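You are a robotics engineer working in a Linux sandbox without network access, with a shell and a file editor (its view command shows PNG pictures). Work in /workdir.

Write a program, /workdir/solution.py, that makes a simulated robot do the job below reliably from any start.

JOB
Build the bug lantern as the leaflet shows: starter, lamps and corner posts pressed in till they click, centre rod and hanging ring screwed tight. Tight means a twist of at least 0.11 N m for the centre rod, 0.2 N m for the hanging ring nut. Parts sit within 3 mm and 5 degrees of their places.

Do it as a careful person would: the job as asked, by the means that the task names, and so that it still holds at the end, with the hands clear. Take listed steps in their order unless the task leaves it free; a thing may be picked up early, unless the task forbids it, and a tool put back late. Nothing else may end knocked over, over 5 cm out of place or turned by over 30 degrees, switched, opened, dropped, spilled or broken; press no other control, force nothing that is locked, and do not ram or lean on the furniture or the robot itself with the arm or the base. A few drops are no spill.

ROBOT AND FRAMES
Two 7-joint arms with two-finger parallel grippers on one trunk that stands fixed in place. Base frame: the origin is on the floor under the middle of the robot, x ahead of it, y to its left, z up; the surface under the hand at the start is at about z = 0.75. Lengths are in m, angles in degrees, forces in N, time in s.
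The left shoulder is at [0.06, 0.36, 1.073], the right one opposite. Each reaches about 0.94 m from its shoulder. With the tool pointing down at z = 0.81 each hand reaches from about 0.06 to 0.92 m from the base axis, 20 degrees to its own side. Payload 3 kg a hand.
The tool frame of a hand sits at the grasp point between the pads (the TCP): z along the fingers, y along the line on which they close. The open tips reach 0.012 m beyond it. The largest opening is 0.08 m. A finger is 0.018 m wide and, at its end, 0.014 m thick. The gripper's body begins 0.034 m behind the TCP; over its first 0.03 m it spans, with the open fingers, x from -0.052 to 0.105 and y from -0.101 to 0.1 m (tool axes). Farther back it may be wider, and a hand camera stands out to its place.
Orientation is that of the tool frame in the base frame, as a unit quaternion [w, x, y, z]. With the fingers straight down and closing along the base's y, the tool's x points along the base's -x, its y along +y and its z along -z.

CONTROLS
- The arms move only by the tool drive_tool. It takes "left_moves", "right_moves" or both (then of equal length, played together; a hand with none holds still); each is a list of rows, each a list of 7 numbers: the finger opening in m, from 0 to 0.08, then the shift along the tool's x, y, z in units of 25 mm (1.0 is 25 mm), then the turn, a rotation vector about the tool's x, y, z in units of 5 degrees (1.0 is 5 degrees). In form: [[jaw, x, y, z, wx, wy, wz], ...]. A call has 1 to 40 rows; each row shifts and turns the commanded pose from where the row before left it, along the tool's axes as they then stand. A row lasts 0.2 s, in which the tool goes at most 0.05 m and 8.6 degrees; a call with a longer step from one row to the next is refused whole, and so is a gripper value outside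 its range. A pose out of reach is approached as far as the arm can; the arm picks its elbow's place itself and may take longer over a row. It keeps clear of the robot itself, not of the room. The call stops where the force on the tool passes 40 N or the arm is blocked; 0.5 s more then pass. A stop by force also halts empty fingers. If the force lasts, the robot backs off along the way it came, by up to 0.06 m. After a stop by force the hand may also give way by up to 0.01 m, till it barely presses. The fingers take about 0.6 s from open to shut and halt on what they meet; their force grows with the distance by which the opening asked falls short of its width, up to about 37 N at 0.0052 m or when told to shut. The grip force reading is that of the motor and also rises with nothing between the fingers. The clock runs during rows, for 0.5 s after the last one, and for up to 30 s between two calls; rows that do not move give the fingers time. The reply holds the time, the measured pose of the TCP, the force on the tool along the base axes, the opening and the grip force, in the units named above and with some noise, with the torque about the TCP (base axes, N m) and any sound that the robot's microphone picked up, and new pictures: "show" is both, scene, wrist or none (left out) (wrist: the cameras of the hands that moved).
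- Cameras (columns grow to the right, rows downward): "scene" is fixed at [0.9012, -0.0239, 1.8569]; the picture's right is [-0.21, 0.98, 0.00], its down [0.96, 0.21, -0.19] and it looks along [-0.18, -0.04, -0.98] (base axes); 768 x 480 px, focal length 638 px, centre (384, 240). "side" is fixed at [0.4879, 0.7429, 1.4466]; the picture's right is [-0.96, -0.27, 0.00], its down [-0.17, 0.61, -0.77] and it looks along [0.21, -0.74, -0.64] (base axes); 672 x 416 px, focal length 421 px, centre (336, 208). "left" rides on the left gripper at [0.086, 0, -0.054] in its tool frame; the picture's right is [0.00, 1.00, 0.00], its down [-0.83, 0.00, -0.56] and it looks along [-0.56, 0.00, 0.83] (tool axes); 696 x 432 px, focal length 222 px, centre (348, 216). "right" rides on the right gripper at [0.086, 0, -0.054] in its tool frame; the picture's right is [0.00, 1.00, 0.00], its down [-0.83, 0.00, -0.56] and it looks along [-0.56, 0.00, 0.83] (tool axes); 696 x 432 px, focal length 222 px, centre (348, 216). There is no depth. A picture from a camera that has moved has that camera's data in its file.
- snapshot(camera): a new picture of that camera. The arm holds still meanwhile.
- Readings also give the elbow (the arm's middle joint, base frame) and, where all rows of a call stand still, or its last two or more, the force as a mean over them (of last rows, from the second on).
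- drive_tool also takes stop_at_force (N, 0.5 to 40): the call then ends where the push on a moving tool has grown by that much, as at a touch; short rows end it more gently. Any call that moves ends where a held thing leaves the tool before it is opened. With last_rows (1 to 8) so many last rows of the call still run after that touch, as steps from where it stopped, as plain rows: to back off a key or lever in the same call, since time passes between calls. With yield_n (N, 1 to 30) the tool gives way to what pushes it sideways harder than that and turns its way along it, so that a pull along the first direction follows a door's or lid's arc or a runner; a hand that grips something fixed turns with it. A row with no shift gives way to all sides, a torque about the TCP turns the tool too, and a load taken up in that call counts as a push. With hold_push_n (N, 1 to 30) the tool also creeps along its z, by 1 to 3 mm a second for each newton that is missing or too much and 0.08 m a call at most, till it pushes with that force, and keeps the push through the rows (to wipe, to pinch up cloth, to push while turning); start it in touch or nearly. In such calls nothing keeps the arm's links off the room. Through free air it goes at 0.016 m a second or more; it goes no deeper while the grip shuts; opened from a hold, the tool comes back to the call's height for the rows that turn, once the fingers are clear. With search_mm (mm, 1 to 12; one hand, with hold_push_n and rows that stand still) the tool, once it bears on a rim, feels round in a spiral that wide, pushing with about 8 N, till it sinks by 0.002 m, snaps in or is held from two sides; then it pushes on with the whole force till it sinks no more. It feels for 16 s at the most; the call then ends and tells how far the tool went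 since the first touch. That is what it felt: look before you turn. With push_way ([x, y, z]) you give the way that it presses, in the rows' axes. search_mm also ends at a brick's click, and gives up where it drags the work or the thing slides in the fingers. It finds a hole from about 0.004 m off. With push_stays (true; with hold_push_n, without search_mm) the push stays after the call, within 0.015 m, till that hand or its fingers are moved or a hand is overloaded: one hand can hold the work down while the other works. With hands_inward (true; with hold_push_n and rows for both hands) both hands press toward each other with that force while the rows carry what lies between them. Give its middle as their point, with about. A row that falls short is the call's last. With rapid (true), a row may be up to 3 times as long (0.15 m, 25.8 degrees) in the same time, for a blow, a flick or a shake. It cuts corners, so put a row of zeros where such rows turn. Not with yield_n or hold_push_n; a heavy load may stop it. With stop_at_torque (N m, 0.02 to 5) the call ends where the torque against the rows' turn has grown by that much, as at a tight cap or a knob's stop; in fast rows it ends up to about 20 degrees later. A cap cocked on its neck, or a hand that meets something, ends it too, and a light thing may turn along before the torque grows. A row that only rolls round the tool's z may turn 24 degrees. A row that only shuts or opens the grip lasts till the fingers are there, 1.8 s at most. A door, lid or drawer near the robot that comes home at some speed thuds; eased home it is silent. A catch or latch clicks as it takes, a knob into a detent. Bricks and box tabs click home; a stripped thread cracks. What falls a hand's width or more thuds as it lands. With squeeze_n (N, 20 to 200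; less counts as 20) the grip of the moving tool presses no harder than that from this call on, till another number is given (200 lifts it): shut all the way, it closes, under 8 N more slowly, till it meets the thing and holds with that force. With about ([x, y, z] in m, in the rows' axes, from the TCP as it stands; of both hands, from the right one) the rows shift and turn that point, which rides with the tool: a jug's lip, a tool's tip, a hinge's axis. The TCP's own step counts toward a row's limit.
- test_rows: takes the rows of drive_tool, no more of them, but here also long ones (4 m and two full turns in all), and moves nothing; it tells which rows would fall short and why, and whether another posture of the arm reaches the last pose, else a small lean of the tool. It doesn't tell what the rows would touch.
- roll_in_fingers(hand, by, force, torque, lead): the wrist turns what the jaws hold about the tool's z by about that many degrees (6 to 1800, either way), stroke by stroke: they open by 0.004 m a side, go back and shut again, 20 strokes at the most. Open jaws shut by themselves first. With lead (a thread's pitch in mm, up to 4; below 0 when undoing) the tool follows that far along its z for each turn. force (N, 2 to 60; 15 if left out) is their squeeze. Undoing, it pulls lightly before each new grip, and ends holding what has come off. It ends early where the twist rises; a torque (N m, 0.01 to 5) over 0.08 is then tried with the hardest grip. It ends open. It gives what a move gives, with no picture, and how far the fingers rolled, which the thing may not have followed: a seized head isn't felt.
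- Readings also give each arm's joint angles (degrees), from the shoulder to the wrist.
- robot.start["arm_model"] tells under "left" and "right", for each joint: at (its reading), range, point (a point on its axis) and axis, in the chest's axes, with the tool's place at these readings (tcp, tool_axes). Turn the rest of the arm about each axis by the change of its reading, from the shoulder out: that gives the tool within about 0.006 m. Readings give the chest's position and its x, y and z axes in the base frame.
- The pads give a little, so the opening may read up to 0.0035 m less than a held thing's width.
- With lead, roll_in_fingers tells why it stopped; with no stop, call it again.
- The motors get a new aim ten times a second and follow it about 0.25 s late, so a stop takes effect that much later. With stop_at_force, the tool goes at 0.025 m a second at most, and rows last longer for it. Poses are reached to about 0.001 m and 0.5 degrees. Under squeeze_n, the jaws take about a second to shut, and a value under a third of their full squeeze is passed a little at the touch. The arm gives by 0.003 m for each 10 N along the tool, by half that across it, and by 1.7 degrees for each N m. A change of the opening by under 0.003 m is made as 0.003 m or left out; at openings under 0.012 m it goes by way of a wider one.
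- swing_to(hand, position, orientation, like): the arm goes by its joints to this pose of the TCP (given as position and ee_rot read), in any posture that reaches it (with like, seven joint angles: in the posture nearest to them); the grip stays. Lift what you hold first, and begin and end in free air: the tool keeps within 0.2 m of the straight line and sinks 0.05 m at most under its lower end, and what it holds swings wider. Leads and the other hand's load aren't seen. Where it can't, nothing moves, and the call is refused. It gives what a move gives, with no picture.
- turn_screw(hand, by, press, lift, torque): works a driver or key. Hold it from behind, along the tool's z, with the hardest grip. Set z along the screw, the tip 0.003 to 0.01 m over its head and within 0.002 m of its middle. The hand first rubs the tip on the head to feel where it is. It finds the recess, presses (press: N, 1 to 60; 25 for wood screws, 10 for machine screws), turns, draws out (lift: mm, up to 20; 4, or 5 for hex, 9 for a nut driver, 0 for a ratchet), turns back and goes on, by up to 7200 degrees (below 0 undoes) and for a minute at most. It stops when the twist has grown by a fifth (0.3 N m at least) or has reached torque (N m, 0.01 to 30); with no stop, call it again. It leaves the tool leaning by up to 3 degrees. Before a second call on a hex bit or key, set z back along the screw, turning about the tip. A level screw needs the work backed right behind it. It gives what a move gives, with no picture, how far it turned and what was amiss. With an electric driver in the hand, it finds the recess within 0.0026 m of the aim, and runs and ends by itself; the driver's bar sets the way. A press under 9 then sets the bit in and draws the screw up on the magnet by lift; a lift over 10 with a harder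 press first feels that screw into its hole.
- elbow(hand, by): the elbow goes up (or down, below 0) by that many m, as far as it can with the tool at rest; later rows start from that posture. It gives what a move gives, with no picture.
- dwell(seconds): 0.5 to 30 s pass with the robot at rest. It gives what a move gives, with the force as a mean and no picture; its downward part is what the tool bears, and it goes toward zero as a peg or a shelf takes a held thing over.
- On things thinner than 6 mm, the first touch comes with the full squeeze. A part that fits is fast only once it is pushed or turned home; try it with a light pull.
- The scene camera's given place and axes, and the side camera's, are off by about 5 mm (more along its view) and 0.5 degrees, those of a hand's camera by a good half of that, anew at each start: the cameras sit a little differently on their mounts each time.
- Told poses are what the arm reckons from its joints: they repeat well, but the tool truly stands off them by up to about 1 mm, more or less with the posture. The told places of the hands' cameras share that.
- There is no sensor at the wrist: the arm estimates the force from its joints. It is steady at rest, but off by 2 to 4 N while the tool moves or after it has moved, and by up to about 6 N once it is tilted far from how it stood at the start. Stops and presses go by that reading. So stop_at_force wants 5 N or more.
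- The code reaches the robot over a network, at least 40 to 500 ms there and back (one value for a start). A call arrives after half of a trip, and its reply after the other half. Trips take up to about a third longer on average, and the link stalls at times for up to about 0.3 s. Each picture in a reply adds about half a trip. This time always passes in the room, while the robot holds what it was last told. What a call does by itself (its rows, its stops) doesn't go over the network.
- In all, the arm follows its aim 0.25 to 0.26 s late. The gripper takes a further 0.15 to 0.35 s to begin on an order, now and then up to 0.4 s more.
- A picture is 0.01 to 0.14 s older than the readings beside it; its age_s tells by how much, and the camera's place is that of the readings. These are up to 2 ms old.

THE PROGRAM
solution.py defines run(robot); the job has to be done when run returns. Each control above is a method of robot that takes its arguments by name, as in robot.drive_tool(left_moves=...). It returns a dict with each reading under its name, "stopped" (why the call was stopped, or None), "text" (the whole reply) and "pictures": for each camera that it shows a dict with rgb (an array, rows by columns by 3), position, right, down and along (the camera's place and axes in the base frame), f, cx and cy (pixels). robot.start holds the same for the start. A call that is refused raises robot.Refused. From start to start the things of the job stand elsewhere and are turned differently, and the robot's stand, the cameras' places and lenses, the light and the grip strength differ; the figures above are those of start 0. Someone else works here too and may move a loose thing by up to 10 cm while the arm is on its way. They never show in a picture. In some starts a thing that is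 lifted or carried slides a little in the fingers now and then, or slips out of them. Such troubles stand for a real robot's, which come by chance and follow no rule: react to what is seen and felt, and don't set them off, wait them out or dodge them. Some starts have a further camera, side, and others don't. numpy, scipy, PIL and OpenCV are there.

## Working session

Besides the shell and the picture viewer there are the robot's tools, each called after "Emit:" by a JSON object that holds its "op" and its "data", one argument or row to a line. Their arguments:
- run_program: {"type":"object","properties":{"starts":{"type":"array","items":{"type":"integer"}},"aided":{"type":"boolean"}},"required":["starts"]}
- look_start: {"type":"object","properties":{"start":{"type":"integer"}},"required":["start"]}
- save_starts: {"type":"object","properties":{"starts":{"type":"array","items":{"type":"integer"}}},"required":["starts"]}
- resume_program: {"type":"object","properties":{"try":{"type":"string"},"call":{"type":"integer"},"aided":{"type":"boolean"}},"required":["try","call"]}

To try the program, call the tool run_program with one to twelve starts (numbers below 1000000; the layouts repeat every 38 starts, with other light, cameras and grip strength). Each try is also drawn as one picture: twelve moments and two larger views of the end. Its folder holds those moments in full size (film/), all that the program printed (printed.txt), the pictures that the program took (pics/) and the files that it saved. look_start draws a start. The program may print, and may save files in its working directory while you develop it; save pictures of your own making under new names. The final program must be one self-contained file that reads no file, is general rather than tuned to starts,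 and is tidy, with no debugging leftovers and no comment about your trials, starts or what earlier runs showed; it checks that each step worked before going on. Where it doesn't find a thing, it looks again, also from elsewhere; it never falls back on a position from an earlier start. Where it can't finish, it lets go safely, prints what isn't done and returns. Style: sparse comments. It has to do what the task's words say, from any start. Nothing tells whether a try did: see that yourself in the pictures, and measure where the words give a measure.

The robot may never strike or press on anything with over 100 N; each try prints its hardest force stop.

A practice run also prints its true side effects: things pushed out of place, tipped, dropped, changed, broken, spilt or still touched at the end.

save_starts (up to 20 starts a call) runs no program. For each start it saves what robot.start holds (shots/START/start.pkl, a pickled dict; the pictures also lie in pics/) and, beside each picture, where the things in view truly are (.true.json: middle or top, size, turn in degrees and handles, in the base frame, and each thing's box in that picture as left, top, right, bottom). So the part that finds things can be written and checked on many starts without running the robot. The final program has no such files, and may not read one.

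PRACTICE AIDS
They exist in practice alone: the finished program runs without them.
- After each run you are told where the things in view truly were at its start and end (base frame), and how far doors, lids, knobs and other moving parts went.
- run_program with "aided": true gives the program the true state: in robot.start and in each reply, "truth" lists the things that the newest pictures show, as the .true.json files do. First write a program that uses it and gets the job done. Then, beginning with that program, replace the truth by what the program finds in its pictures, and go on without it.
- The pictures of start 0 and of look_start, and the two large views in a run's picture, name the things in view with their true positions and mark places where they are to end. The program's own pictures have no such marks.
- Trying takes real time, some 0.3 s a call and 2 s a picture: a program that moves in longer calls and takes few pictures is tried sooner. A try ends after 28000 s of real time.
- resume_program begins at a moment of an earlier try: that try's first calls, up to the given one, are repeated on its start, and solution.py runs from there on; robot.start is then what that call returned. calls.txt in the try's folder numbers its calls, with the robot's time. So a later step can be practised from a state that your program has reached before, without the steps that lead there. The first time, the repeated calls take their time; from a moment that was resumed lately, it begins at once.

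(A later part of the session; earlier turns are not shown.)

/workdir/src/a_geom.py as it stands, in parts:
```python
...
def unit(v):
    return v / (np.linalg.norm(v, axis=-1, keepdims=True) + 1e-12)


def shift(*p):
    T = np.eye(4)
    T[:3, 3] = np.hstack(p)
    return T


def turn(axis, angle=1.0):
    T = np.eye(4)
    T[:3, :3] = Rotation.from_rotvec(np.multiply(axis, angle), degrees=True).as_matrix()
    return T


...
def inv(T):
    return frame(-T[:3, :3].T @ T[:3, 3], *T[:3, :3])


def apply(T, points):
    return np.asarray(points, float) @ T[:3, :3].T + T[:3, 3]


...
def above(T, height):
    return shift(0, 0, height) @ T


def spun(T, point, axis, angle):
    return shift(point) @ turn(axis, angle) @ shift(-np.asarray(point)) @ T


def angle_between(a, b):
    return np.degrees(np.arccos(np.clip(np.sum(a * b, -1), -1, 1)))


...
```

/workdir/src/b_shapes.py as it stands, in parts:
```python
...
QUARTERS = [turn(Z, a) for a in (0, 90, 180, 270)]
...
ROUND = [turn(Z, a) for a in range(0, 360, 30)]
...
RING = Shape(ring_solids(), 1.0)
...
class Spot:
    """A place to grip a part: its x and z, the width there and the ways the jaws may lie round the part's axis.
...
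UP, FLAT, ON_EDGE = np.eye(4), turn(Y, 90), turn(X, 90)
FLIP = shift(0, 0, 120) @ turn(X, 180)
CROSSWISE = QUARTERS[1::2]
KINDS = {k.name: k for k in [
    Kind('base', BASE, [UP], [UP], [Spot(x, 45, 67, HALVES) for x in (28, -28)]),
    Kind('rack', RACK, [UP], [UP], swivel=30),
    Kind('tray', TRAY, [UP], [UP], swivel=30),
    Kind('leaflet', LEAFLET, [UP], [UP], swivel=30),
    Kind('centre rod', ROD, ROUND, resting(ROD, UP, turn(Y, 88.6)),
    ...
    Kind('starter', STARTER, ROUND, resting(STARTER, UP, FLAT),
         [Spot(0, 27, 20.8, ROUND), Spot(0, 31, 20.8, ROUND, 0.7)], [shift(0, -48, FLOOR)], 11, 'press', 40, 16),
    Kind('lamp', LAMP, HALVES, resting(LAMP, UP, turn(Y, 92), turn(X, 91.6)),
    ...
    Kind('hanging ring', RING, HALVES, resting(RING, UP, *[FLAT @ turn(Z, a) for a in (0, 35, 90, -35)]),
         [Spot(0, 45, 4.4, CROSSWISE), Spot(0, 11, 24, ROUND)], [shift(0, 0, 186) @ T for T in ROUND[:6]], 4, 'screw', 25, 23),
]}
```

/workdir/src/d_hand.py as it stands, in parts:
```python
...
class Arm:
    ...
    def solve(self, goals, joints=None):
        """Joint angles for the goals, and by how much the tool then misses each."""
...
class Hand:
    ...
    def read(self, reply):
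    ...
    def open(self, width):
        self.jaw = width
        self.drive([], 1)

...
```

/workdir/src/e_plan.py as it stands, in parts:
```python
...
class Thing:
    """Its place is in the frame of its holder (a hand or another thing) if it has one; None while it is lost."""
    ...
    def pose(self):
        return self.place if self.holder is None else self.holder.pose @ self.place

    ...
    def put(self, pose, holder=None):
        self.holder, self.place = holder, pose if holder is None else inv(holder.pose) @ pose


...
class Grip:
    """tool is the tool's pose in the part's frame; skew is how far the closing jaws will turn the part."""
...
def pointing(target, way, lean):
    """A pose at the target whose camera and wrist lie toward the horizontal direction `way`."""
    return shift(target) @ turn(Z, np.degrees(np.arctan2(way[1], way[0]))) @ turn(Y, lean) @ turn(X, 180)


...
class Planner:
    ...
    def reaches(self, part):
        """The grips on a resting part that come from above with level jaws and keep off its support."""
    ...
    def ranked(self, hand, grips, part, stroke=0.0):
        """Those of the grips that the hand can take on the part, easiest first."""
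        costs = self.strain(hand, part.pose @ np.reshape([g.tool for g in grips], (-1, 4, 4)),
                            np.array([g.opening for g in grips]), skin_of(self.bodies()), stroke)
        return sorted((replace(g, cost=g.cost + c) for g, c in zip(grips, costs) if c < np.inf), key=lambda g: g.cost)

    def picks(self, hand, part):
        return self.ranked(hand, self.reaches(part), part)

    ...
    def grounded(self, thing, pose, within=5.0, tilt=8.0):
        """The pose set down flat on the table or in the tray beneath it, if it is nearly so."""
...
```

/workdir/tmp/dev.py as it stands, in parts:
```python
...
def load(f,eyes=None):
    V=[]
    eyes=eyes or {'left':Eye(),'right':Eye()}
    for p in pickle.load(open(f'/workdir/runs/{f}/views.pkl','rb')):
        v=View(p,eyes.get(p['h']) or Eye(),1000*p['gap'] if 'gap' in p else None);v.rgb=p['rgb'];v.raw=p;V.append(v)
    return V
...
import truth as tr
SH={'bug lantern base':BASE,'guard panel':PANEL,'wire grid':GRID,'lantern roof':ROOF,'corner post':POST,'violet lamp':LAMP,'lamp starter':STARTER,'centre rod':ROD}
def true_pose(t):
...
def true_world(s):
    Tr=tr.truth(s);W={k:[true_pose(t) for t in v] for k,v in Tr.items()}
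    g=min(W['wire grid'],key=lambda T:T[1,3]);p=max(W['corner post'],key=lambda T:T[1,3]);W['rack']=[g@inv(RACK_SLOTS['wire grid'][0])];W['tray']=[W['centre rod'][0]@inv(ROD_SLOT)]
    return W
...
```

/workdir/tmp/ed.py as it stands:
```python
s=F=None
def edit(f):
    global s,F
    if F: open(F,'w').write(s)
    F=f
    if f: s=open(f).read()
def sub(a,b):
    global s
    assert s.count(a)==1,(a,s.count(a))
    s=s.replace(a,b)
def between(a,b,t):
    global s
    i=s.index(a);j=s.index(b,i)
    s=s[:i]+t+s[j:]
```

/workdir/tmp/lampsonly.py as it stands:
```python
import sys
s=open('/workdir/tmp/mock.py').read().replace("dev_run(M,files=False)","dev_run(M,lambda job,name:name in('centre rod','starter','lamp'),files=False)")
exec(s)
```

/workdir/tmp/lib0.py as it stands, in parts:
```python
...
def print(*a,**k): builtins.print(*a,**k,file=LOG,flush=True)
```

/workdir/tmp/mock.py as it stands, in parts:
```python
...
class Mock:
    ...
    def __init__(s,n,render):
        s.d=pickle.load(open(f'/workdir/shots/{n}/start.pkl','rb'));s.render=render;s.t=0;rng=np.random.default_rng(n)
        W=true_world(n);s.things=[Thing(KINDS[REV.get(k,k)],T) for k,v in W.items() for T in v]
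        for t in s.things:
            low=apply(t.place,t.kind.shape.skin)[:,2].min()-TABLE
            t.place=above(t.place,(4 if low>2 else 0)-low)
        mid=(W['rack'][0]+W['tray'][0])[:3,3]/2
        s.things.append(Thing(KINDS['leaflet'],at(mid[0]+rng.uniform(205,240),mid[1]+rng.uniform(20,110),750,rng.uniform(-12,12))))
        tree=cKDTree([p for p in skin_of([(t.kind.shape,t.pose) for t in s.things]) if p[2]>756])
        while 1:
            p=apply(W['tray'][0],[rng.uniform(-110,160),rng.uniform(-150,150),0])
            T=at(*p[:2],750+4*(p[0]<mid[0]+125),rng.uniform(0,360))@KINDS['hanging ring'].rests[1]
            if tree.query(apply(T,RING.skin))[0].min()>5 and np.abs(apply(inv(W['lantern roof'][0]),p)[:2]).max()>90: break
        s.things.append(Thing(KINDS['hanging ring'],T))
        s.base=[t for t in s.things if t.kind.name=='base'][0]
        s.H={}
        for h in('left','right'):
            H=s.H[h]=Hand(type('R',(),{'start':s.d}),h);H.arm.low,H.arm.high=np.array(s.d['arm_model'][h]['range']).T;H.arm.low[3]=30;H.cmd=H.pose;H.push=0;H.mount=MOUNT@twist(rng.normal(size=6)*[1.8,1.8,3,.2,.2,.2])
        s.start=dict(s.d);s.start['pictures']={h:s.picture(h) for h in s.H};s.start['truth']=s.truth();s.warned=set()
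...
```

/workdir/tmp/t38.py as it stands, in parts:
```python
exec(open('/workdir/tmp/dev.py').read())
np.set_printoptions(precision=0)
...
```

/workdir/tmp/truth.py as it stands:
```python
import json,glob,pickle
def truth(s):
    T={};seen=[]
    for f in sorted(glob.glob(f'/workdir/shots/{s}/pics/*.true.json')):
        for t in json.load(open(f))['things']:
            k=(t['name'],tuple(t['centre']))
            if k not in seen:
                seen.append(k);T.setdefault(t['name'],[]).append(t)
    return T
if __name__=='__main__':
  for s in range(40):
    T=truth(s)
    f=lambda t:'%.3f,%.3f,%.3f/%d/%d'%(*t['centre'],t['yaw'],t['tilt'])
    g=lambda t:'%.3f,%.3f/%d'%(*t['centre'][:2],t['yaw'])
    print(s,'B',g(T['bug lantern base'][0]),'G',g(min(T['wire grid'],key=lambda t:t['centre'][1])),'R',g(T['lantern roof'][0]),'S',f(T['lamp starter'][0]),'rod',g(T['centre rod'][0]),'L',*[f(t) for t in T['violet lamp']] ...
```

View /workdir/tmp/a.jpg

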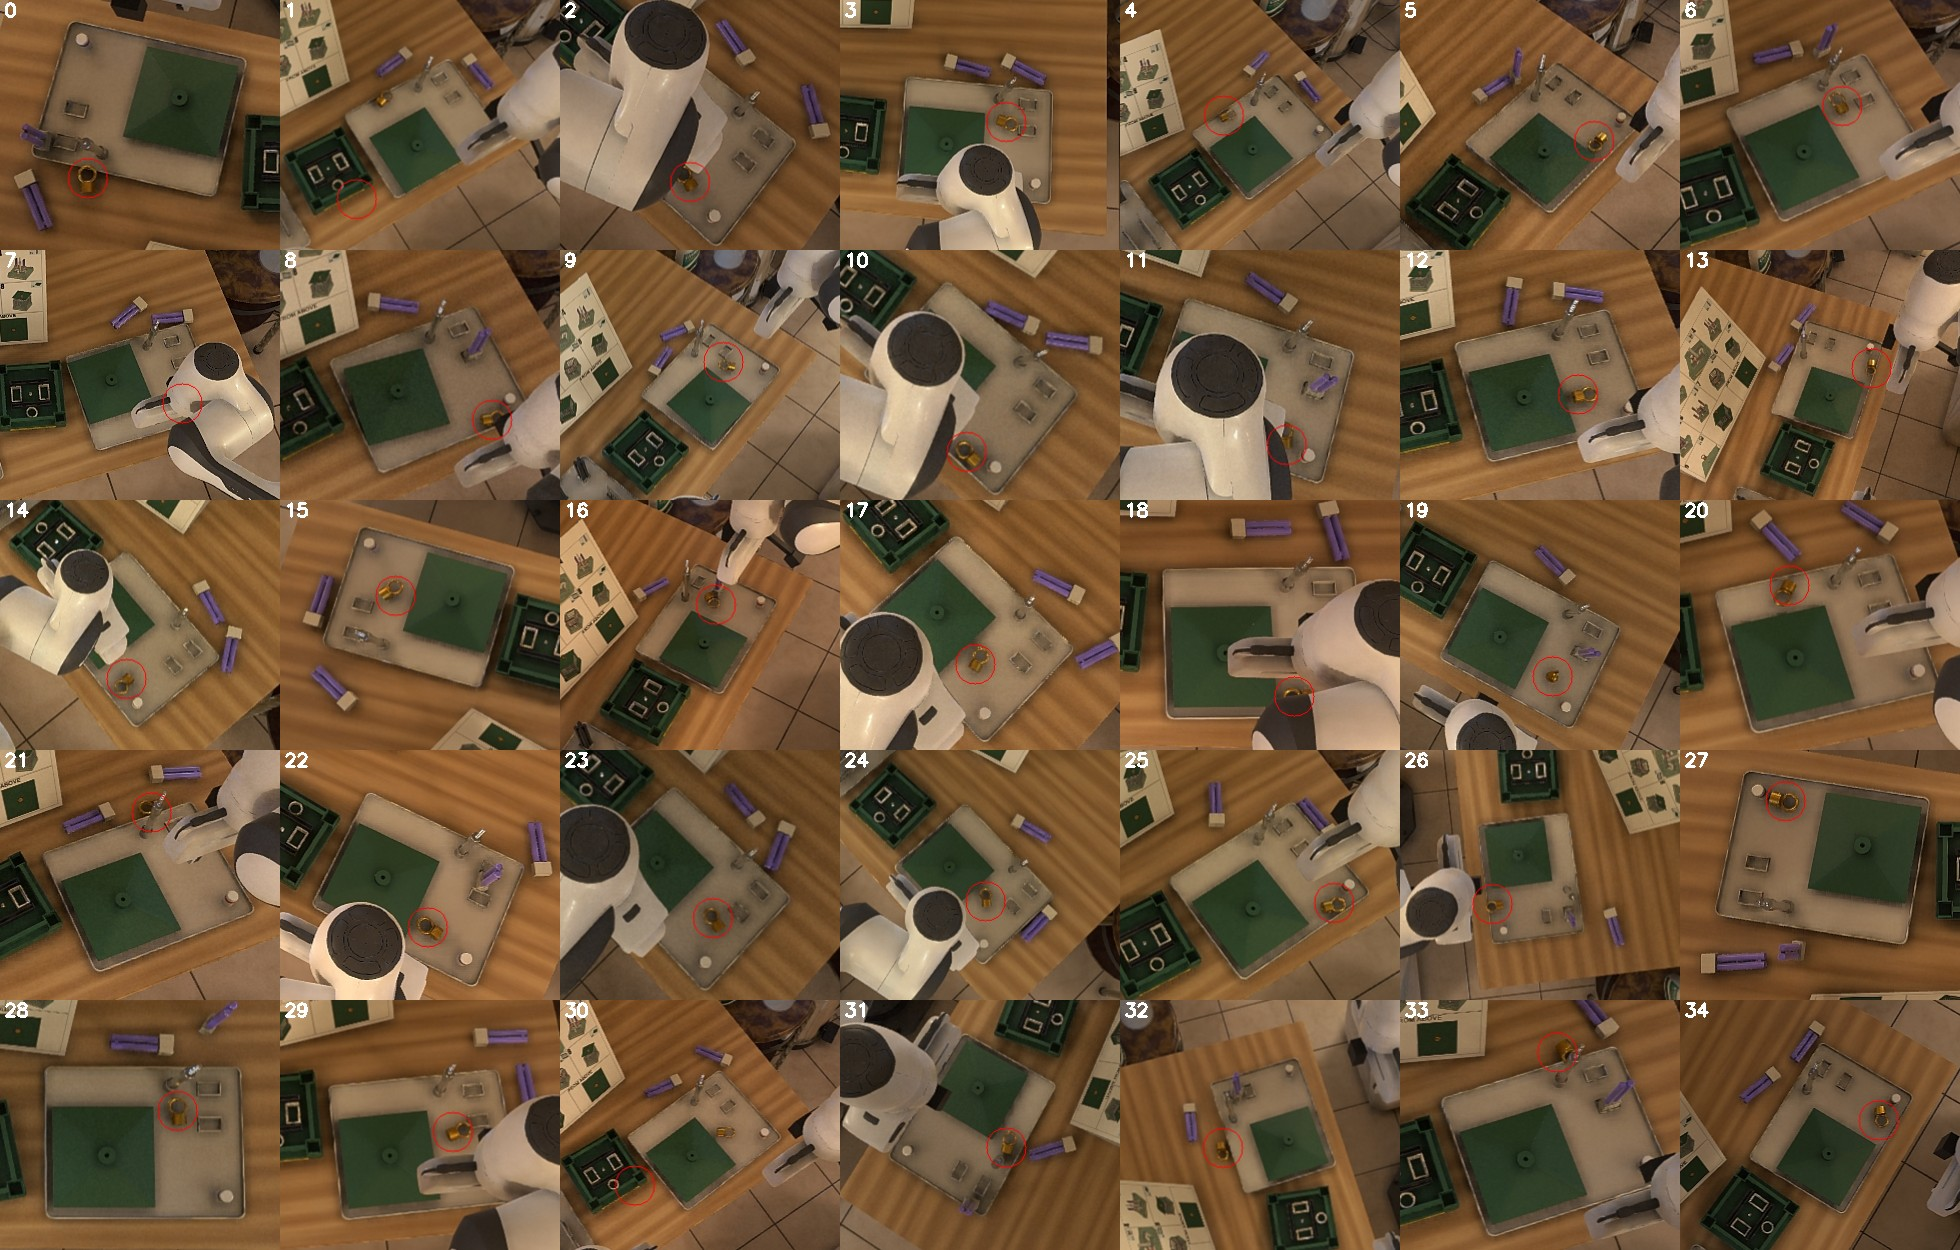

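```bash
cd /workdir; python3 - <<'EOF'
exec(open('/workdir/tmp/ed.py').read())
edit('src/b_shapes.py')
sub("[Spot(0, 45, 4.4, CROSSWISE), Spot(0, 11, 24, ROUND)], [shift","[Spot(0, 45, 4.4, CROSSWISE), Spot(0, 11, 24, ROUND), Spot(0, 23.4, 46.8, LENGTHWISE, 4)],\n         [shift")
sub("CROSSWISE = QUARTERS[1::2]","CROSSWISE, LENGTHWISE = QUARTERS[1::2], [turn(X, 90), turn(X, -90)]")
sub("Spot(0, 31, 20.8, ROUND, 0.7)], [shift","Spot(0, 31, 20.8, ROUND, 0.7), Spot(0, 17, 34, LENGTHWISE, 4)],\n         [shift")
edit('tmp/mock.py')
between("        while 1:\n","        s.things.append(Thing(KINDS['hanging ring'],T))","""        R={**pickle.load(open('/workdir/tmp/ringsA.pkl','rb'))[0],**pickle.load(open('/workdir/tmp/ringsB.pkl','rb'))[0]};T=R[n]
        if n in(1,30): T=shift(np.r_[(apply(W['tray'][0],[100,60,0] if n==1 else [0,-60,0])-apply(T,RING.middle))[:2],0])@T
        T=Planner.grounded(type('P',(),{'parts':[]}),Thing(KINDS['hanging ring']),T,100,30);loc=apply(inv(W['tray'][0]),apply(T,RING.middle));T=above(T,4*(loc[0]<125))
        T=min((shift(d,0)@T for d in rng.normal(size=(200,2))*3),key=lambda P:np.linalg.norm((P-T)[:2,3])+50*(tree.query(apply(P,RING.skin))[0].min()<2.5))
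""")
edit(None)
EOF
export OMP_NUM_THREADS=1 ONLY='rod starter roof ring'; (time timeout 570 python3 tmp/mock.py 0 8 13 21 25 26 31 ) 2>&1 | grep -v 'no way' | tail -20 & (timeout 570 python3 tmp/mock.py 32 33 36 37 16 5 4) 2>&1 | grep -v 'no way'| tail -20; wait
```

```text
0 lays 0 skews []    11   370   12 FINISHED ['lamp', 'lamp', 'wire grid', 'wire grid', 'corner post', 'corner post', 'corner post', 'corner post', 'guard panel', 'guard
8 lays 1 skews []    34   571   45 FINISHED ['lamp', 'lamp', 'wire grid', 'wire grid', 'corner post', 'corner post', 'corner post', 'corner post', 'guard panel', 'guard
13 lays 2 skews []    56   610  101 FINISHED ['lamp', 'lamp', 'wire grid', 'wire grid', 'corner post', 'corner post', 'corner post', 'corner post', 'guard panel', 'guard
         5   119   51 WARN short right 12 [6.] [  2.  60.   0.  30.  -0.  89. -29.]
21 lays 2 skews []    66   589  168 FINISHED ['lamp', 'lamp', 'wire grid', 'wire grid', 'corner post', 'corner post', 'corner post', 'corner post', 'guard panel', 'guard
25 lays 2 skews []    71   613  237 FINISHED ['lamp', 'lamp', 'wire grid', 'wire grid', 'corner post', 'corner post', 'corner post', 'corner post', 'guard panel', 'guard
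26 lays 2 skews []    75   587  310 FINISHED ['lamp', 'lamp', 'wire grid', 'wire grid', 'corner post', 'corner post', 'corner post', 'corner post', 'guard panel', 'guard
31 lays 0 skews []    22   544  331 FINISHED ['lamp', 'lamp', 'wire grid', 'wire grid', 'corner post', 'corner post', 'corner post', 'corner post', 'guard panel', 'guard

real	5m36.175s
user	5m30.260s
sys	0m0.805s
32 lays 2 skews []    56   598   56 FINISHED ['lamp', 'lamp', 'wire grid', 'wire grid', 'corner post', 'corner post', 'corner post', 'corner post', 'guard panel', 'guard
33 lays 0 skews []    13   384   69 FINISHED ['lamp', 'lamp', 'wire grid', 'wire grid', 'corner post', 'corner post', 'corner post', 'corner post', 'guard panel', 'guard
36 lays 2 skews []    59   578  126 FINISHED ['lamp', 'lamp', 'wire grid', 'wire grid', 'corner post', 'corner post', 'corner post', 'corner post', 'guard panel', 'guard
37 lays 2 skews []    73   596  198 FINISHED ['lamp', 'lamp', 'wire grid', 'wire grid', 'corner post', 'corner post', 'corner post', 'corner post', 'guard panel', 'guard
16 lays 2 skews []    60   581  258 FINISHED ['lamp', 'lamp', 'wire grid', 'wire grid', 'corner post', 'corner post', 'corner post', 'corner post', 'guard panel', 'guard
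5 lays 1 skews []    67   596  324 FINISHED ['lamp', 'lamp', 'wire grid', 'wire grid', 'corner post', 'corner post', 'corner post', 'corner post', 'guard panel', 'guard
4 lays 0 skews []    20   549  344 FINISHED ['lamp', 'lamp', 'wire grid', 'wire grid', 'corner post', 'corner post', 'corner post', 'corner post', 'guard panel', 'guard
```

```bash
cd /workdir/tmp; cat > t39.py <<'EOF'
exec(open('/workdir/tmp/dev.py').read())
np.set_printoptions(precision=0)
for n in map(int,sys.argv[1:]):
    d=pickle.load(open(f'/workdir/shots/{n}/start.pkl','rb'));R=type('R',(),{'start':d});W=true_world(n)
    H=[Hand(R,'left'),Hand(R,'right')]
    th=[Thing(KINDS['base'],W['bug lantern base'][0]),Thing(KINDS['rack'],W['rack'][0]),Thing(KINDS['tray'],W['tray'][0]),Thing(KINDS['leaflet']),Thing(KINDS['roof'],W['lantern roof'][0])]
    P=Planner(H,th)
    for T in W['violet lamp']:
        part=Thing(KINDS['lamp']);part.put(P.grounded(part,T,100));P.things=th+[part]
        if abs(T[2,2])>.5 or P.picks(H[1],part): continue
        out=[]
        for back in (0,4,8):
            for skews in((-48,-40,-30,30,40,48),(-55,55),(-62,62)):
                G=[]
                for g,sk,lean in itertools.product([g for g in P.reaches(part) if g.spot.amid],skews,(-7,0,7)):
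                    t=part.pose@g.tool@turn(Y,lean);t=spun(t,t[:3,3],Z,sk);t=shift(-back*unit(t[:2,2]),0)@t
                    G.append(Grip(inv(part.pose)@t,g.spot,0,sk))
                out.append(len(P.ranked(H[1],G,part)))
        m=apply(part.pose,[0,0,61])-H[1].arm.points[0]
        print(n,m[:2],'r %.0f'%np.linalg.norm(m[:2]),'off radial %.0f'%angle_between(unit(m[:2]),T[:2,2]),out)
EOF
OMP_NUM_THREADS=1 python3 t39.py $(seq 0 37)
```

```text
1 [829. 161.] r 845 off radial 86 [33, 0, 0, 39, 12, 0, 33, 12, 0]
2 [859. 176.] r 877 off radial 58 [14, 2, 0, 11, 0, 0, 6, 0, 0]
4 [894. -67.] r 896 off radial 74 [0, 0, 0, 0, 0, 0, 0, 0, 0]
5 [834. 227.] r 865 off radial 112 [3, 0, 0, 10, 8, 0, 9, 7, 0]
6 [853. 193.] r 874 off radial 67 [7, 2, 0, 2, 0, 0, 0, 0, 0]
7 [804.   5.] r 804 off radial 79 [0, 0, 0, 0, 0, 0, 0, 4, 0]
7 [842. 109.] r 849 off radial 106 [25, 3, 0, 34, 12, 0, 30, 10, 0]
9 [806. 161.] r 821 off radial 91 [7, 2, 0, 0, 0, 0, 0, 0, 0]
10 [799. 107.] r 806 off radial 97 [17, 0, 0, 5, 11, 0, 0, 1, 0]
13 [ 838. -103.] r 844 off radial 98 [19, 2, 0, 15, 0, 0, 12, 6, 0]
13 [851.  55.] r 853 off radial 107 [0, 0, 0, 0, 5, 0, 0, 0, 0]
14 [842. 117.] r 850 off radial 111 [18, 1, 0, 31, 12, 0, 26, 12, 0]
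15 [678.  -5.] r 678 off radial 178 [0, 0, 0, 0, 0, 0, 0, 4, 0]
17 [846. 131.] r 856 off radial 99 [19, 3, 0, 27, 8, 0, 30, 9, 0]
18 [845. 125.] r 854 off radial 94 [21, 3, 0, 15, 1, 0, 16, 1, 0]
21 [846. -44.] r 847 off radial 103 [31, 3, 0, 36, 17, 0, 31, 14, 0]
21 [814. 187.] r 835 off radial 79 [9, 2, 0, 2, 1, 0, 0, 0, 0]
22 [874. -94.] r 879 off radial 35 [16, 2, 0, 15, 0, 0, 13, 0, 0]
23 [856.  71.] r 859 off radial 76 [5, 3, 0, 6, 3, 0, 7, 7, 0]
24 [858. 119.] r 866 off radial 80 [18, 3, 0, 11, 3, 0, 6, 6, 0]
26 [858. -87.] r 862 off radial 74 [27, 3, 0, 19, 1, 0, 13, 6, 0]
27 [847. -27.] r 848 off radial 104 [33, 3, 0, 40, 11, 0, 34, 10, 0]
28 [866.  79.] r 869 off radial 82 [0, 0, 0, 0, 2, 0, 0, 1, 0]
29 [886.   1.] r 886 off radial 93 [0, 0, 0, 0, 0, 0, 0, 0, 0]
30 [831. 201.] r 855 off radial 69 [12, 2, 0, 8, 0, 0, 9, 2, 0]
32 [853.  68.] r 856 off radial 76 [5, 3, 0, 10, 5, 0, 10, 8, 0]
34 [806.  -7.] r 806 off radial 86 [0, 0, 0, 0, 5, 0, 0, 0, 0]
35 [836. 107.] r 843 off radial 113 [27, 2, 0, 30, 10, 0, 23, 6, 0]
```

```bash
cd /workdir; for s in 305 309 326 332; do echo == $s; grep -A22 'PICK lamp.*skew -\?[1-9]' runs/010_start$s/log.txt | grep 'PICK\|sight\|SETB\|bad gap\|LAY\|/[1-9][0-9] ' | sed -E 's/ +/ /g; s/q \[[^]]*\]//' | cut -d' ' -f3,5- | cut -c1-175 | head -16; done; cd tmp; cat > t40.py <<'EOF'
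exec(open('/workdir/tmp/dev.py').read())
d=pickle.load(open(f'/workdir/shots/4/start.pkl','rb'));H=Hand(type('R',(),{'start':d}),'right')
for low in (34,31):
  H.arm.low[3]=low
  for L in (15,30,38,45,52):
    row=[]
    for phi in (0,15,30,45,60,75,90):
        best=[]
        for cam in (0,1):
            rs=np.arange(760,1000,3.);way=apply(turn(Z,phi),-X)
            G=np.array([pointing([60+r,-360,765],way,L) @ (turn(Z,180) if cam else UP) for r in rs])
            j,m=H.arm.solve(G);best.append(int(rs[m<1].max()) if (m<1).any() else 0)
        row.append(best)
    print(low,L,row,G[0][:3,2].round(2))
EOF
OMP_NUM_THREADS=1 python3 t40.py
```

```text
== 305
758 PICK lamp right spot(0,12,w32) at [-7. 1.9 12.4] along [ 85. -39. -35.] x [-52. -60. -60.] skew 45.7583 cost 8.0 lean 33 [ 19. 75. -16. 52. -19. 35. -112.]
768 refit lamp 1.06 [ 896.9 -257.4 759.5] z[-13 99 -3] yaw -83.0 ERR [ 0.2 1.6 -0.3] tilt 91.9/92 yaw -83.0/97.0
777 #370 r drive 1 [ 893.4 -244.9 765.8]  F [-1.4, 0.2, 0.2] T [0.05, -0.02, -0.17] gap 39.1/32 {'right_mean force': [-1.22, 0.26, 0.36]}
779 #371 r drive 3 [ 893.5 -245.3 795.3]  F [-1.7, 2.0, -0.4] T [0.02, -0.23, -0.04] gap 39.1/31 {'right_mean force': [-1.12, 1.89, 0.07]}
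779 sight 0.09 [-0.9 0.2 0.3 -0.1 -0.2 0.2] ERR [-18. -12.8 -0.8] tilt 91.7/92 yaw -31.2/108.0
779 sight 0.09 [-1.6 0.1 0.8 -0.2 -3.5 0.3] ERR [-18.5 -12.2 0.7] tilt 88.4/92 yaw 139.0/108.0
779 sight 0.10 [ 0.1 0.3 -0.4 0.3 -1.2 2.7] ERR [-16.9 -12. 1.1] tilt 90.7/92 yaw 30.1/108.0
779 LAY lamp [ 666.9 -219.1 763.8] z[ 13 -99 -3] yaw 97.3
794 #373 r drive 40 [ 682.7 -235.6 843.1]  F [-0.6, 2.6, -0.6] T [-0.18, 0.06, 0.03] gap 39.1/32 
796 #374 r drive 6 [ 669.8 -231.8 796.9]  F [-0.5, 1.9, -0.8] T [-0.32, 0.15, 0.05] gap 39.1/32 {'right_mean force': [-0.19, 1.99, -1.14]}
798 #375 r drive 1 {'stop_at_force': 6} [ 670.5 -232.7 770.1]  F [0.6, 1.8, 0.2] T [-0.41, 0.37, 0.24] gap 39.1/31 
800 #376 r drive 1 [ 670.4 -232.5 770.1]  F [0.4, 1.8, -0.1] T [-0.4, 0.38, 0.24] gap 39.3/20 {'right_mean force': [0.5, 1.84, -0.1]}
803 PICK lamp right spot(0,67,w27) at [-8.8 -0. 66.7] along [ 71. 0. -71.] x [-71. 0. -71.] skew 0 cost 28.3 lean 47 [-20. 49. 19. 100. 40. 53. 47.]
== 309
606 PICK lamp right spot(0,67,w27) at [-12.9 -0.6 62.8] along [ 74. 25. -63.] x [-67. 25. -69.] skew -20.6558 cost 9.6 lean 44 [ 4. 83. 18. 40. 32. 38. 98.]
620 refit lamp 1.21 [901. -73.2 759.5] z[-13 -99 -3] yaw 82.8 ERR [-0.7 -0.3 -0.3] tilt 92.0/92 yaw 82.8/-97.0
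630 #294 r drive 1 [ 892.2 -136.3 770.3]  F [-0.5, -1.2, 2.4] T [-0.12, 0.3, 0.08] gap 25.1/32 {'right_mean force': [-0.37, -0.65, 1.74]}
631 #295 r drive 3 [ 892.2 -136.4 799.2]  F [-0.9, -1.4, 0.4] T [0.05, -0.19, 0.01] gap 25.1/33 {'right_mean force': [-1.02, -1.63, 1.01]}
631 sight 0.58 [ 0.5 -0.6 0.2 3.1 -1.6 -3.5] ERR [-1.2 -0.3 -1. ] tilt 90.4/92 yaw 42.5/-114.0
631 sight 0.68 [-2.7 -0.6 3.5 3.3 2.5 -3.4] ERR [-1. 0.6 -4.7] tilt 94.5/92 yaw 65.5/-114.0
631 sight 0.68 [-2.7 -0.4 3.6 4. 2.5 -2.9] ERR [-1. 0.6 -4.8] tilt 94.5/92 yaw 75.4/-114.0
631 LAY lamp [ 922.5 -228.1 759.8] z[-46 -89 -3] yaw 62.6
641 #297 r drive 9 [ 893.6 -285.5 800.7]  F [-0.9, -0.4, -0.4] T [0.08, -0.1, 0.05] gap 24.7/33 {'right_mean force': [-0.37, -0.56, -0.38]}
643 #298 r drive 1 {'stop_at_force': 6} [ 893.8 -285.4 775.2]  F [-1.2, -1.0, 0.6] T [0.14, -0.05, 0.22] gap 24.7/32 
648 PICK lamp right spot(0,91,w27) at [-9.6 0. 90.7] along [ 71. 0. -71.] x [-71. 0. -71.] skew 0 cost 27.9 lean 47 [-16. 75. 25. 56. 33. 41. 82.]
== 326
716 PICK lamp right spot(0,42,w27) at [-7.7 1.6 35. ] along [ 88. -16. 44.] x [ 47. 33. -82.] skew -21.748 cost 7.5 lean 26 [-10. 76. 5. 49. 5. 30. -21.]
729 refit lamp 0.86 [ 881.7 -484.5 758.8] z[87 50 -3] yaw -151.5 ERR [ 1.3 -0.5 -0.9] tilt 91.9/92 yaw -151.5/29.0
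739 #289 r drive 1 [ 911.7 -466. 765.3]  F [0.4, 0.1, 1.3] T [0.06, 0.11, 0.3] gap 24.6/42 {'right_mean force': [0.37, 0.06, 1.32]}
741 #290 r drive 3 [ 911.7 -465.6 795.8]  F [-0.8, -1.3, 2.3] T [0.4, 0.1, 0.2] gap 24.6/42 {'right_mean force': [-0.66, -1.35, 2.38]}
741 sight 0.60 [ 0.5 1.3 -0.5 -0.2 0.2 0.1] ERR [ 3.2 -1. -1.2] tilt 92.2/92 yaw 176.0/4.0
741 sight 0.60 [ 0.8 1.4 -0.8 0.1 0.2 0. ] ERR [ 2.8 -1. -1.1] tilt 92.2/92 yaw -176.5/4.0
741 sight 0.62 [ 0.8 1.4 -0.8 0.1 0.1 0. ] ERR [ 2.8 -1. -1.1] tilt 92.1/92 yaw -175.8/4.0
741 LAY lamp [ 678.6 -424.2 763.8] z[ 1 100 -3] yaw -90.3
752 #292 r drive 17 [ 678.6 -386.7 795.1]  F [-0.1, 0.5, 2.2] T [0.06, 0.13, 0.09] gap 24.6/42 {'right_mean force': [-0.14, 0.46, 2.38]}
754 #293 r drive 1 {'stop_at_force': 6} [ 678.2 -387. 792. ]  F [-0.9, 0.8, 3.1] T [-0.15, 0.03, 0.06] gap 24.5/42 stopped in row 1 (right hand): the force on the tool changed
756 #294 r drive 1 {'stop_at_force': 6} [ 678.9 -388.2 779.9]  F [-0.4, 0.5, 3.6] T [0.1, 0.02, 0.15] gap 24.6/42 stopped in row 1 (right hand): the force on the tool changed 
757 #295 r drive 1 {'stop_at_force': 6} [ 679.3 -388.2 779.8]  F [-1.0, 0.8, 2.2] T [0.01, 0.04, 0.05] gap 24.6/42 stopped in row 1 (right hand): the force on the tool changed
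763 PICK lamp right spot(0,91,w27) at [-9.7 0. 90.7] along [ 87. 0. -50.] x [-50. 0. -87.] skew 0 cost 12.1 lean 32 [ 23. 44. -15. 104. -31. 44. -55.]
== 332
711 PICK lamp right spot(0,91,w27) at [-13.5 4.9 81.8] along [ 71. -43. 55.] x [-70. -46. 55.] skew -38.8635 cost 15.4 lean 43 [ -1. 83. 12. 39. 37. 35. 104.]
722 refit lamp 1.12 [ 923.4 -341.7 759. ] z[ 6 100 -3] yaw -93.3 ERR [ 1.4 0.7 -0.9] tilt 92.0/92 yaw -93.3/87.0
732 #296 r drive 1 [ 925.1 -260.3 777.5]  F [1.9, -0.4, 3.0] T [0.03, 0.16, -0.09] gap 0.0/31 stopped in row 1 (right hand): the force on the tool passed its limit at 40 N (th
732 SETBACK: the right hand stopped in row 1 (right hand): the force on the tool passed its limit at 40 N (the readings are from after the stop); the commanded pose is now the
736 #298 r drive 2 [ 925.1 -260.1 777.5]  F [1.8, -0.3, 2.8] T [0.04, 0.14, -0.12] gap 0.0/31 {'right_mean force': [1.81, -0.25, 2.9], 'stops so far': '1, the hardest at 40 N'
736 SETBACK: there is no way to take the lamp
744 #300 r drive 2 [ 925. -260.1 777.4]  F [1.9, -0.3, 2.8] T [0.05, 0.16, -0.07] gap 0.0/31 {'right_mean force': [1.84, -0.32, 2.86], 'stops so far': '1, the hardest at 40 N'
744 SETBACK: there is no way to take the lamp
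751 #302 r drive 2 [ 925. -260.1 777.4]  F [1.8, -0.2, 2.9] T [0.04, 0.17, -0.1] gap 0.0/31 {'right_mean force': [1.8, -0.29, 2.84], 'stops so far': '1, the hardest at 40 N'}
751 PICK lamp right spot(0,12,w32) at [-11. 2.2 18.6] along [ 76. -57. -31.] x [-65. -65. -40.] skew 59.7411 cost 15.1 lean 41 [ 15. 79. -22. 50. -20. 25. -114.]
770 refit lamp 0.19 [ 919.5 -337. 758.9] z[ 6 100 -3] yaw -93.6 ERR [13.5 -1.6 -0.9] tilt 92.0/92 yaw -93.6/71.0
770 refit lamp 0.48 [ 907. -336.5 759. ] z[32 95 -3] yaw -108.7 ERR [14.8 -3.7 -0.8] tilt 92.0/92 yaw -108.7/71.0
770 SETBACK: the lamp lies otherwise than it seemed to
775 PICK lamp right spot(0,12,w32) at [-6.7 4.5 7.4] along [ 91. -35. 24.] x [-42. -79. 45.] skew -59.3824 cost 13.9 lean 24 [ 0. 73. 3. 54. 3. 29. -194.]
782 refit lamp 0.45 [ 907.5 -336.5 759.1] z[32 95 -3] yaw -108.9 ERR [15.2 -3.7 -0.7] tilt 92.0/92 yaw -108.9/71.0
794 SETBACK: the fingers met something over the lamp
34 15 [[844, 844], [841, 841], [838, 832], [829, 817], [820, 820], [808, 808], [796, 796]] [-0.    0.26 -0.97]
34 30 [[877, 877], [874, 874], [865, 847], [853, 853], [835, 835], [814, 814], [787, 787]] [-0.    0.5  -0.87]
34 38 [[886, 886], [883, 883], [877, 841], [862, 862], [841, 841], [814, 814], [781, 781]] [ 0.    0.62 -0.79]
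34 45 [[889, 889], [889, 886], [883, 829], [868, 868], [844, 844], [811, 811], [775, 775]] [ 0.    0.71 -0.71]
34 52 [[889, 889], [889, 877], [886, 808], [871, 871], [844, 844], [808, 808], [766, 769]] [ 0.    0.79 -0.62]
31 15 [[844, 844], [844, 844], [838, 832], [832, 817], [820, 820], [808, 811], [796, 796]] [-0.    0.26 -0.97]
31 30 [[877, 877], [874, 874], [868, 847], [856, 853], [838, 838], [814, 814], [790, 790]] [-0.    0.5  -0.87]
31 38 [[886, 886], [886, 883], [877, 841], [862, 862], [841, 841], [814, 814], [784, 784]] [ 0.    0.62 -0.79]
31 45 [[889, 889], [889, 886], [883, 829], [868, 868], [844, 844], [814, 814], [775, 775]] [ 0.    0.71 -0.71]
31 52 [[889, 889], [889, 877], [886, 808], [871, 871], [847, 847], [811, 811], [769, 769]] [ 0.    0.79 -0.62]
```

```bash
cd /workdir; ls; ls src tmp | head -150; wc src/*; cat tmp/build.sh
```

```text
__pycache__
pics
runs
shots
solution.py
src
start0
tmp
src:
a_geom.py
b_shapes.py
c_vision.py
d_hand.py
e_plan.py
f_job.py
z_dev.py

tmp:
a.jpg
a.png
b.jpg
ba.py
build.sh
c.py
dev.py
dims.py
ed.py
geo.py
kin.py
lampsonly.py
lf.sh
lg.sh
lib0.py
m0.jpg
m12.jpg
m24.jpg
m36.jpg
mock
mock.py
mont.py
o1.txt
o2.txt
obs305.pkl
obs309.pkl
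obs326.pkl
obs332.pkl
pl.py
prof
ring0.pkl
ring1.pkl
ring19.pkl
ring2.pkl
ring21.pkl
ring26.pkl
ring28.pkl
ring29.pkl
ring3.pkl
ring36.pkl
ring4.pkl
ring5.pkl
ringsA.pkl
ringsB.pkl
rv.py
show.py
solution_old_experiment.py
src_010
src_011pre
src_v1
t1.py
t10.py
t11.py
t12.py
t13.py
t14.py
t2.py
t20.py
t21.py
t22.py
t23.py
t3.py
t30.py
t31.py
t32.py
t33.py
t34.py
t35.py
t36.py
t37.py
t38.py
t39.py
t4.py
t40.py
t5.py
t6.py
t7.py
t8.py
t9.py
truth.py
  206   995  7734 src/a_geom.py
  185  1378  8926 src/b_shapes.py
  334  2503 18728 src/c_vision.py
  177   987  8409 src/d_hand.py
  308  2270 17727 src/e_plan.py
  489  2442 22821 src/f_job.py
  197   991  8658 src/z_dev.py
 1896 11566 93003 total
#!/bin/bash
cd /workdir
if [ "$1" = final ]; then cat src/[a-f]_*.py | grep -v '# dev$' > solution.py; else cat src/[a-f]_*.py src/z_dev.py $1 > solution.py; fi
python3 -m py_compile solution.py && wc -l solution.py
```

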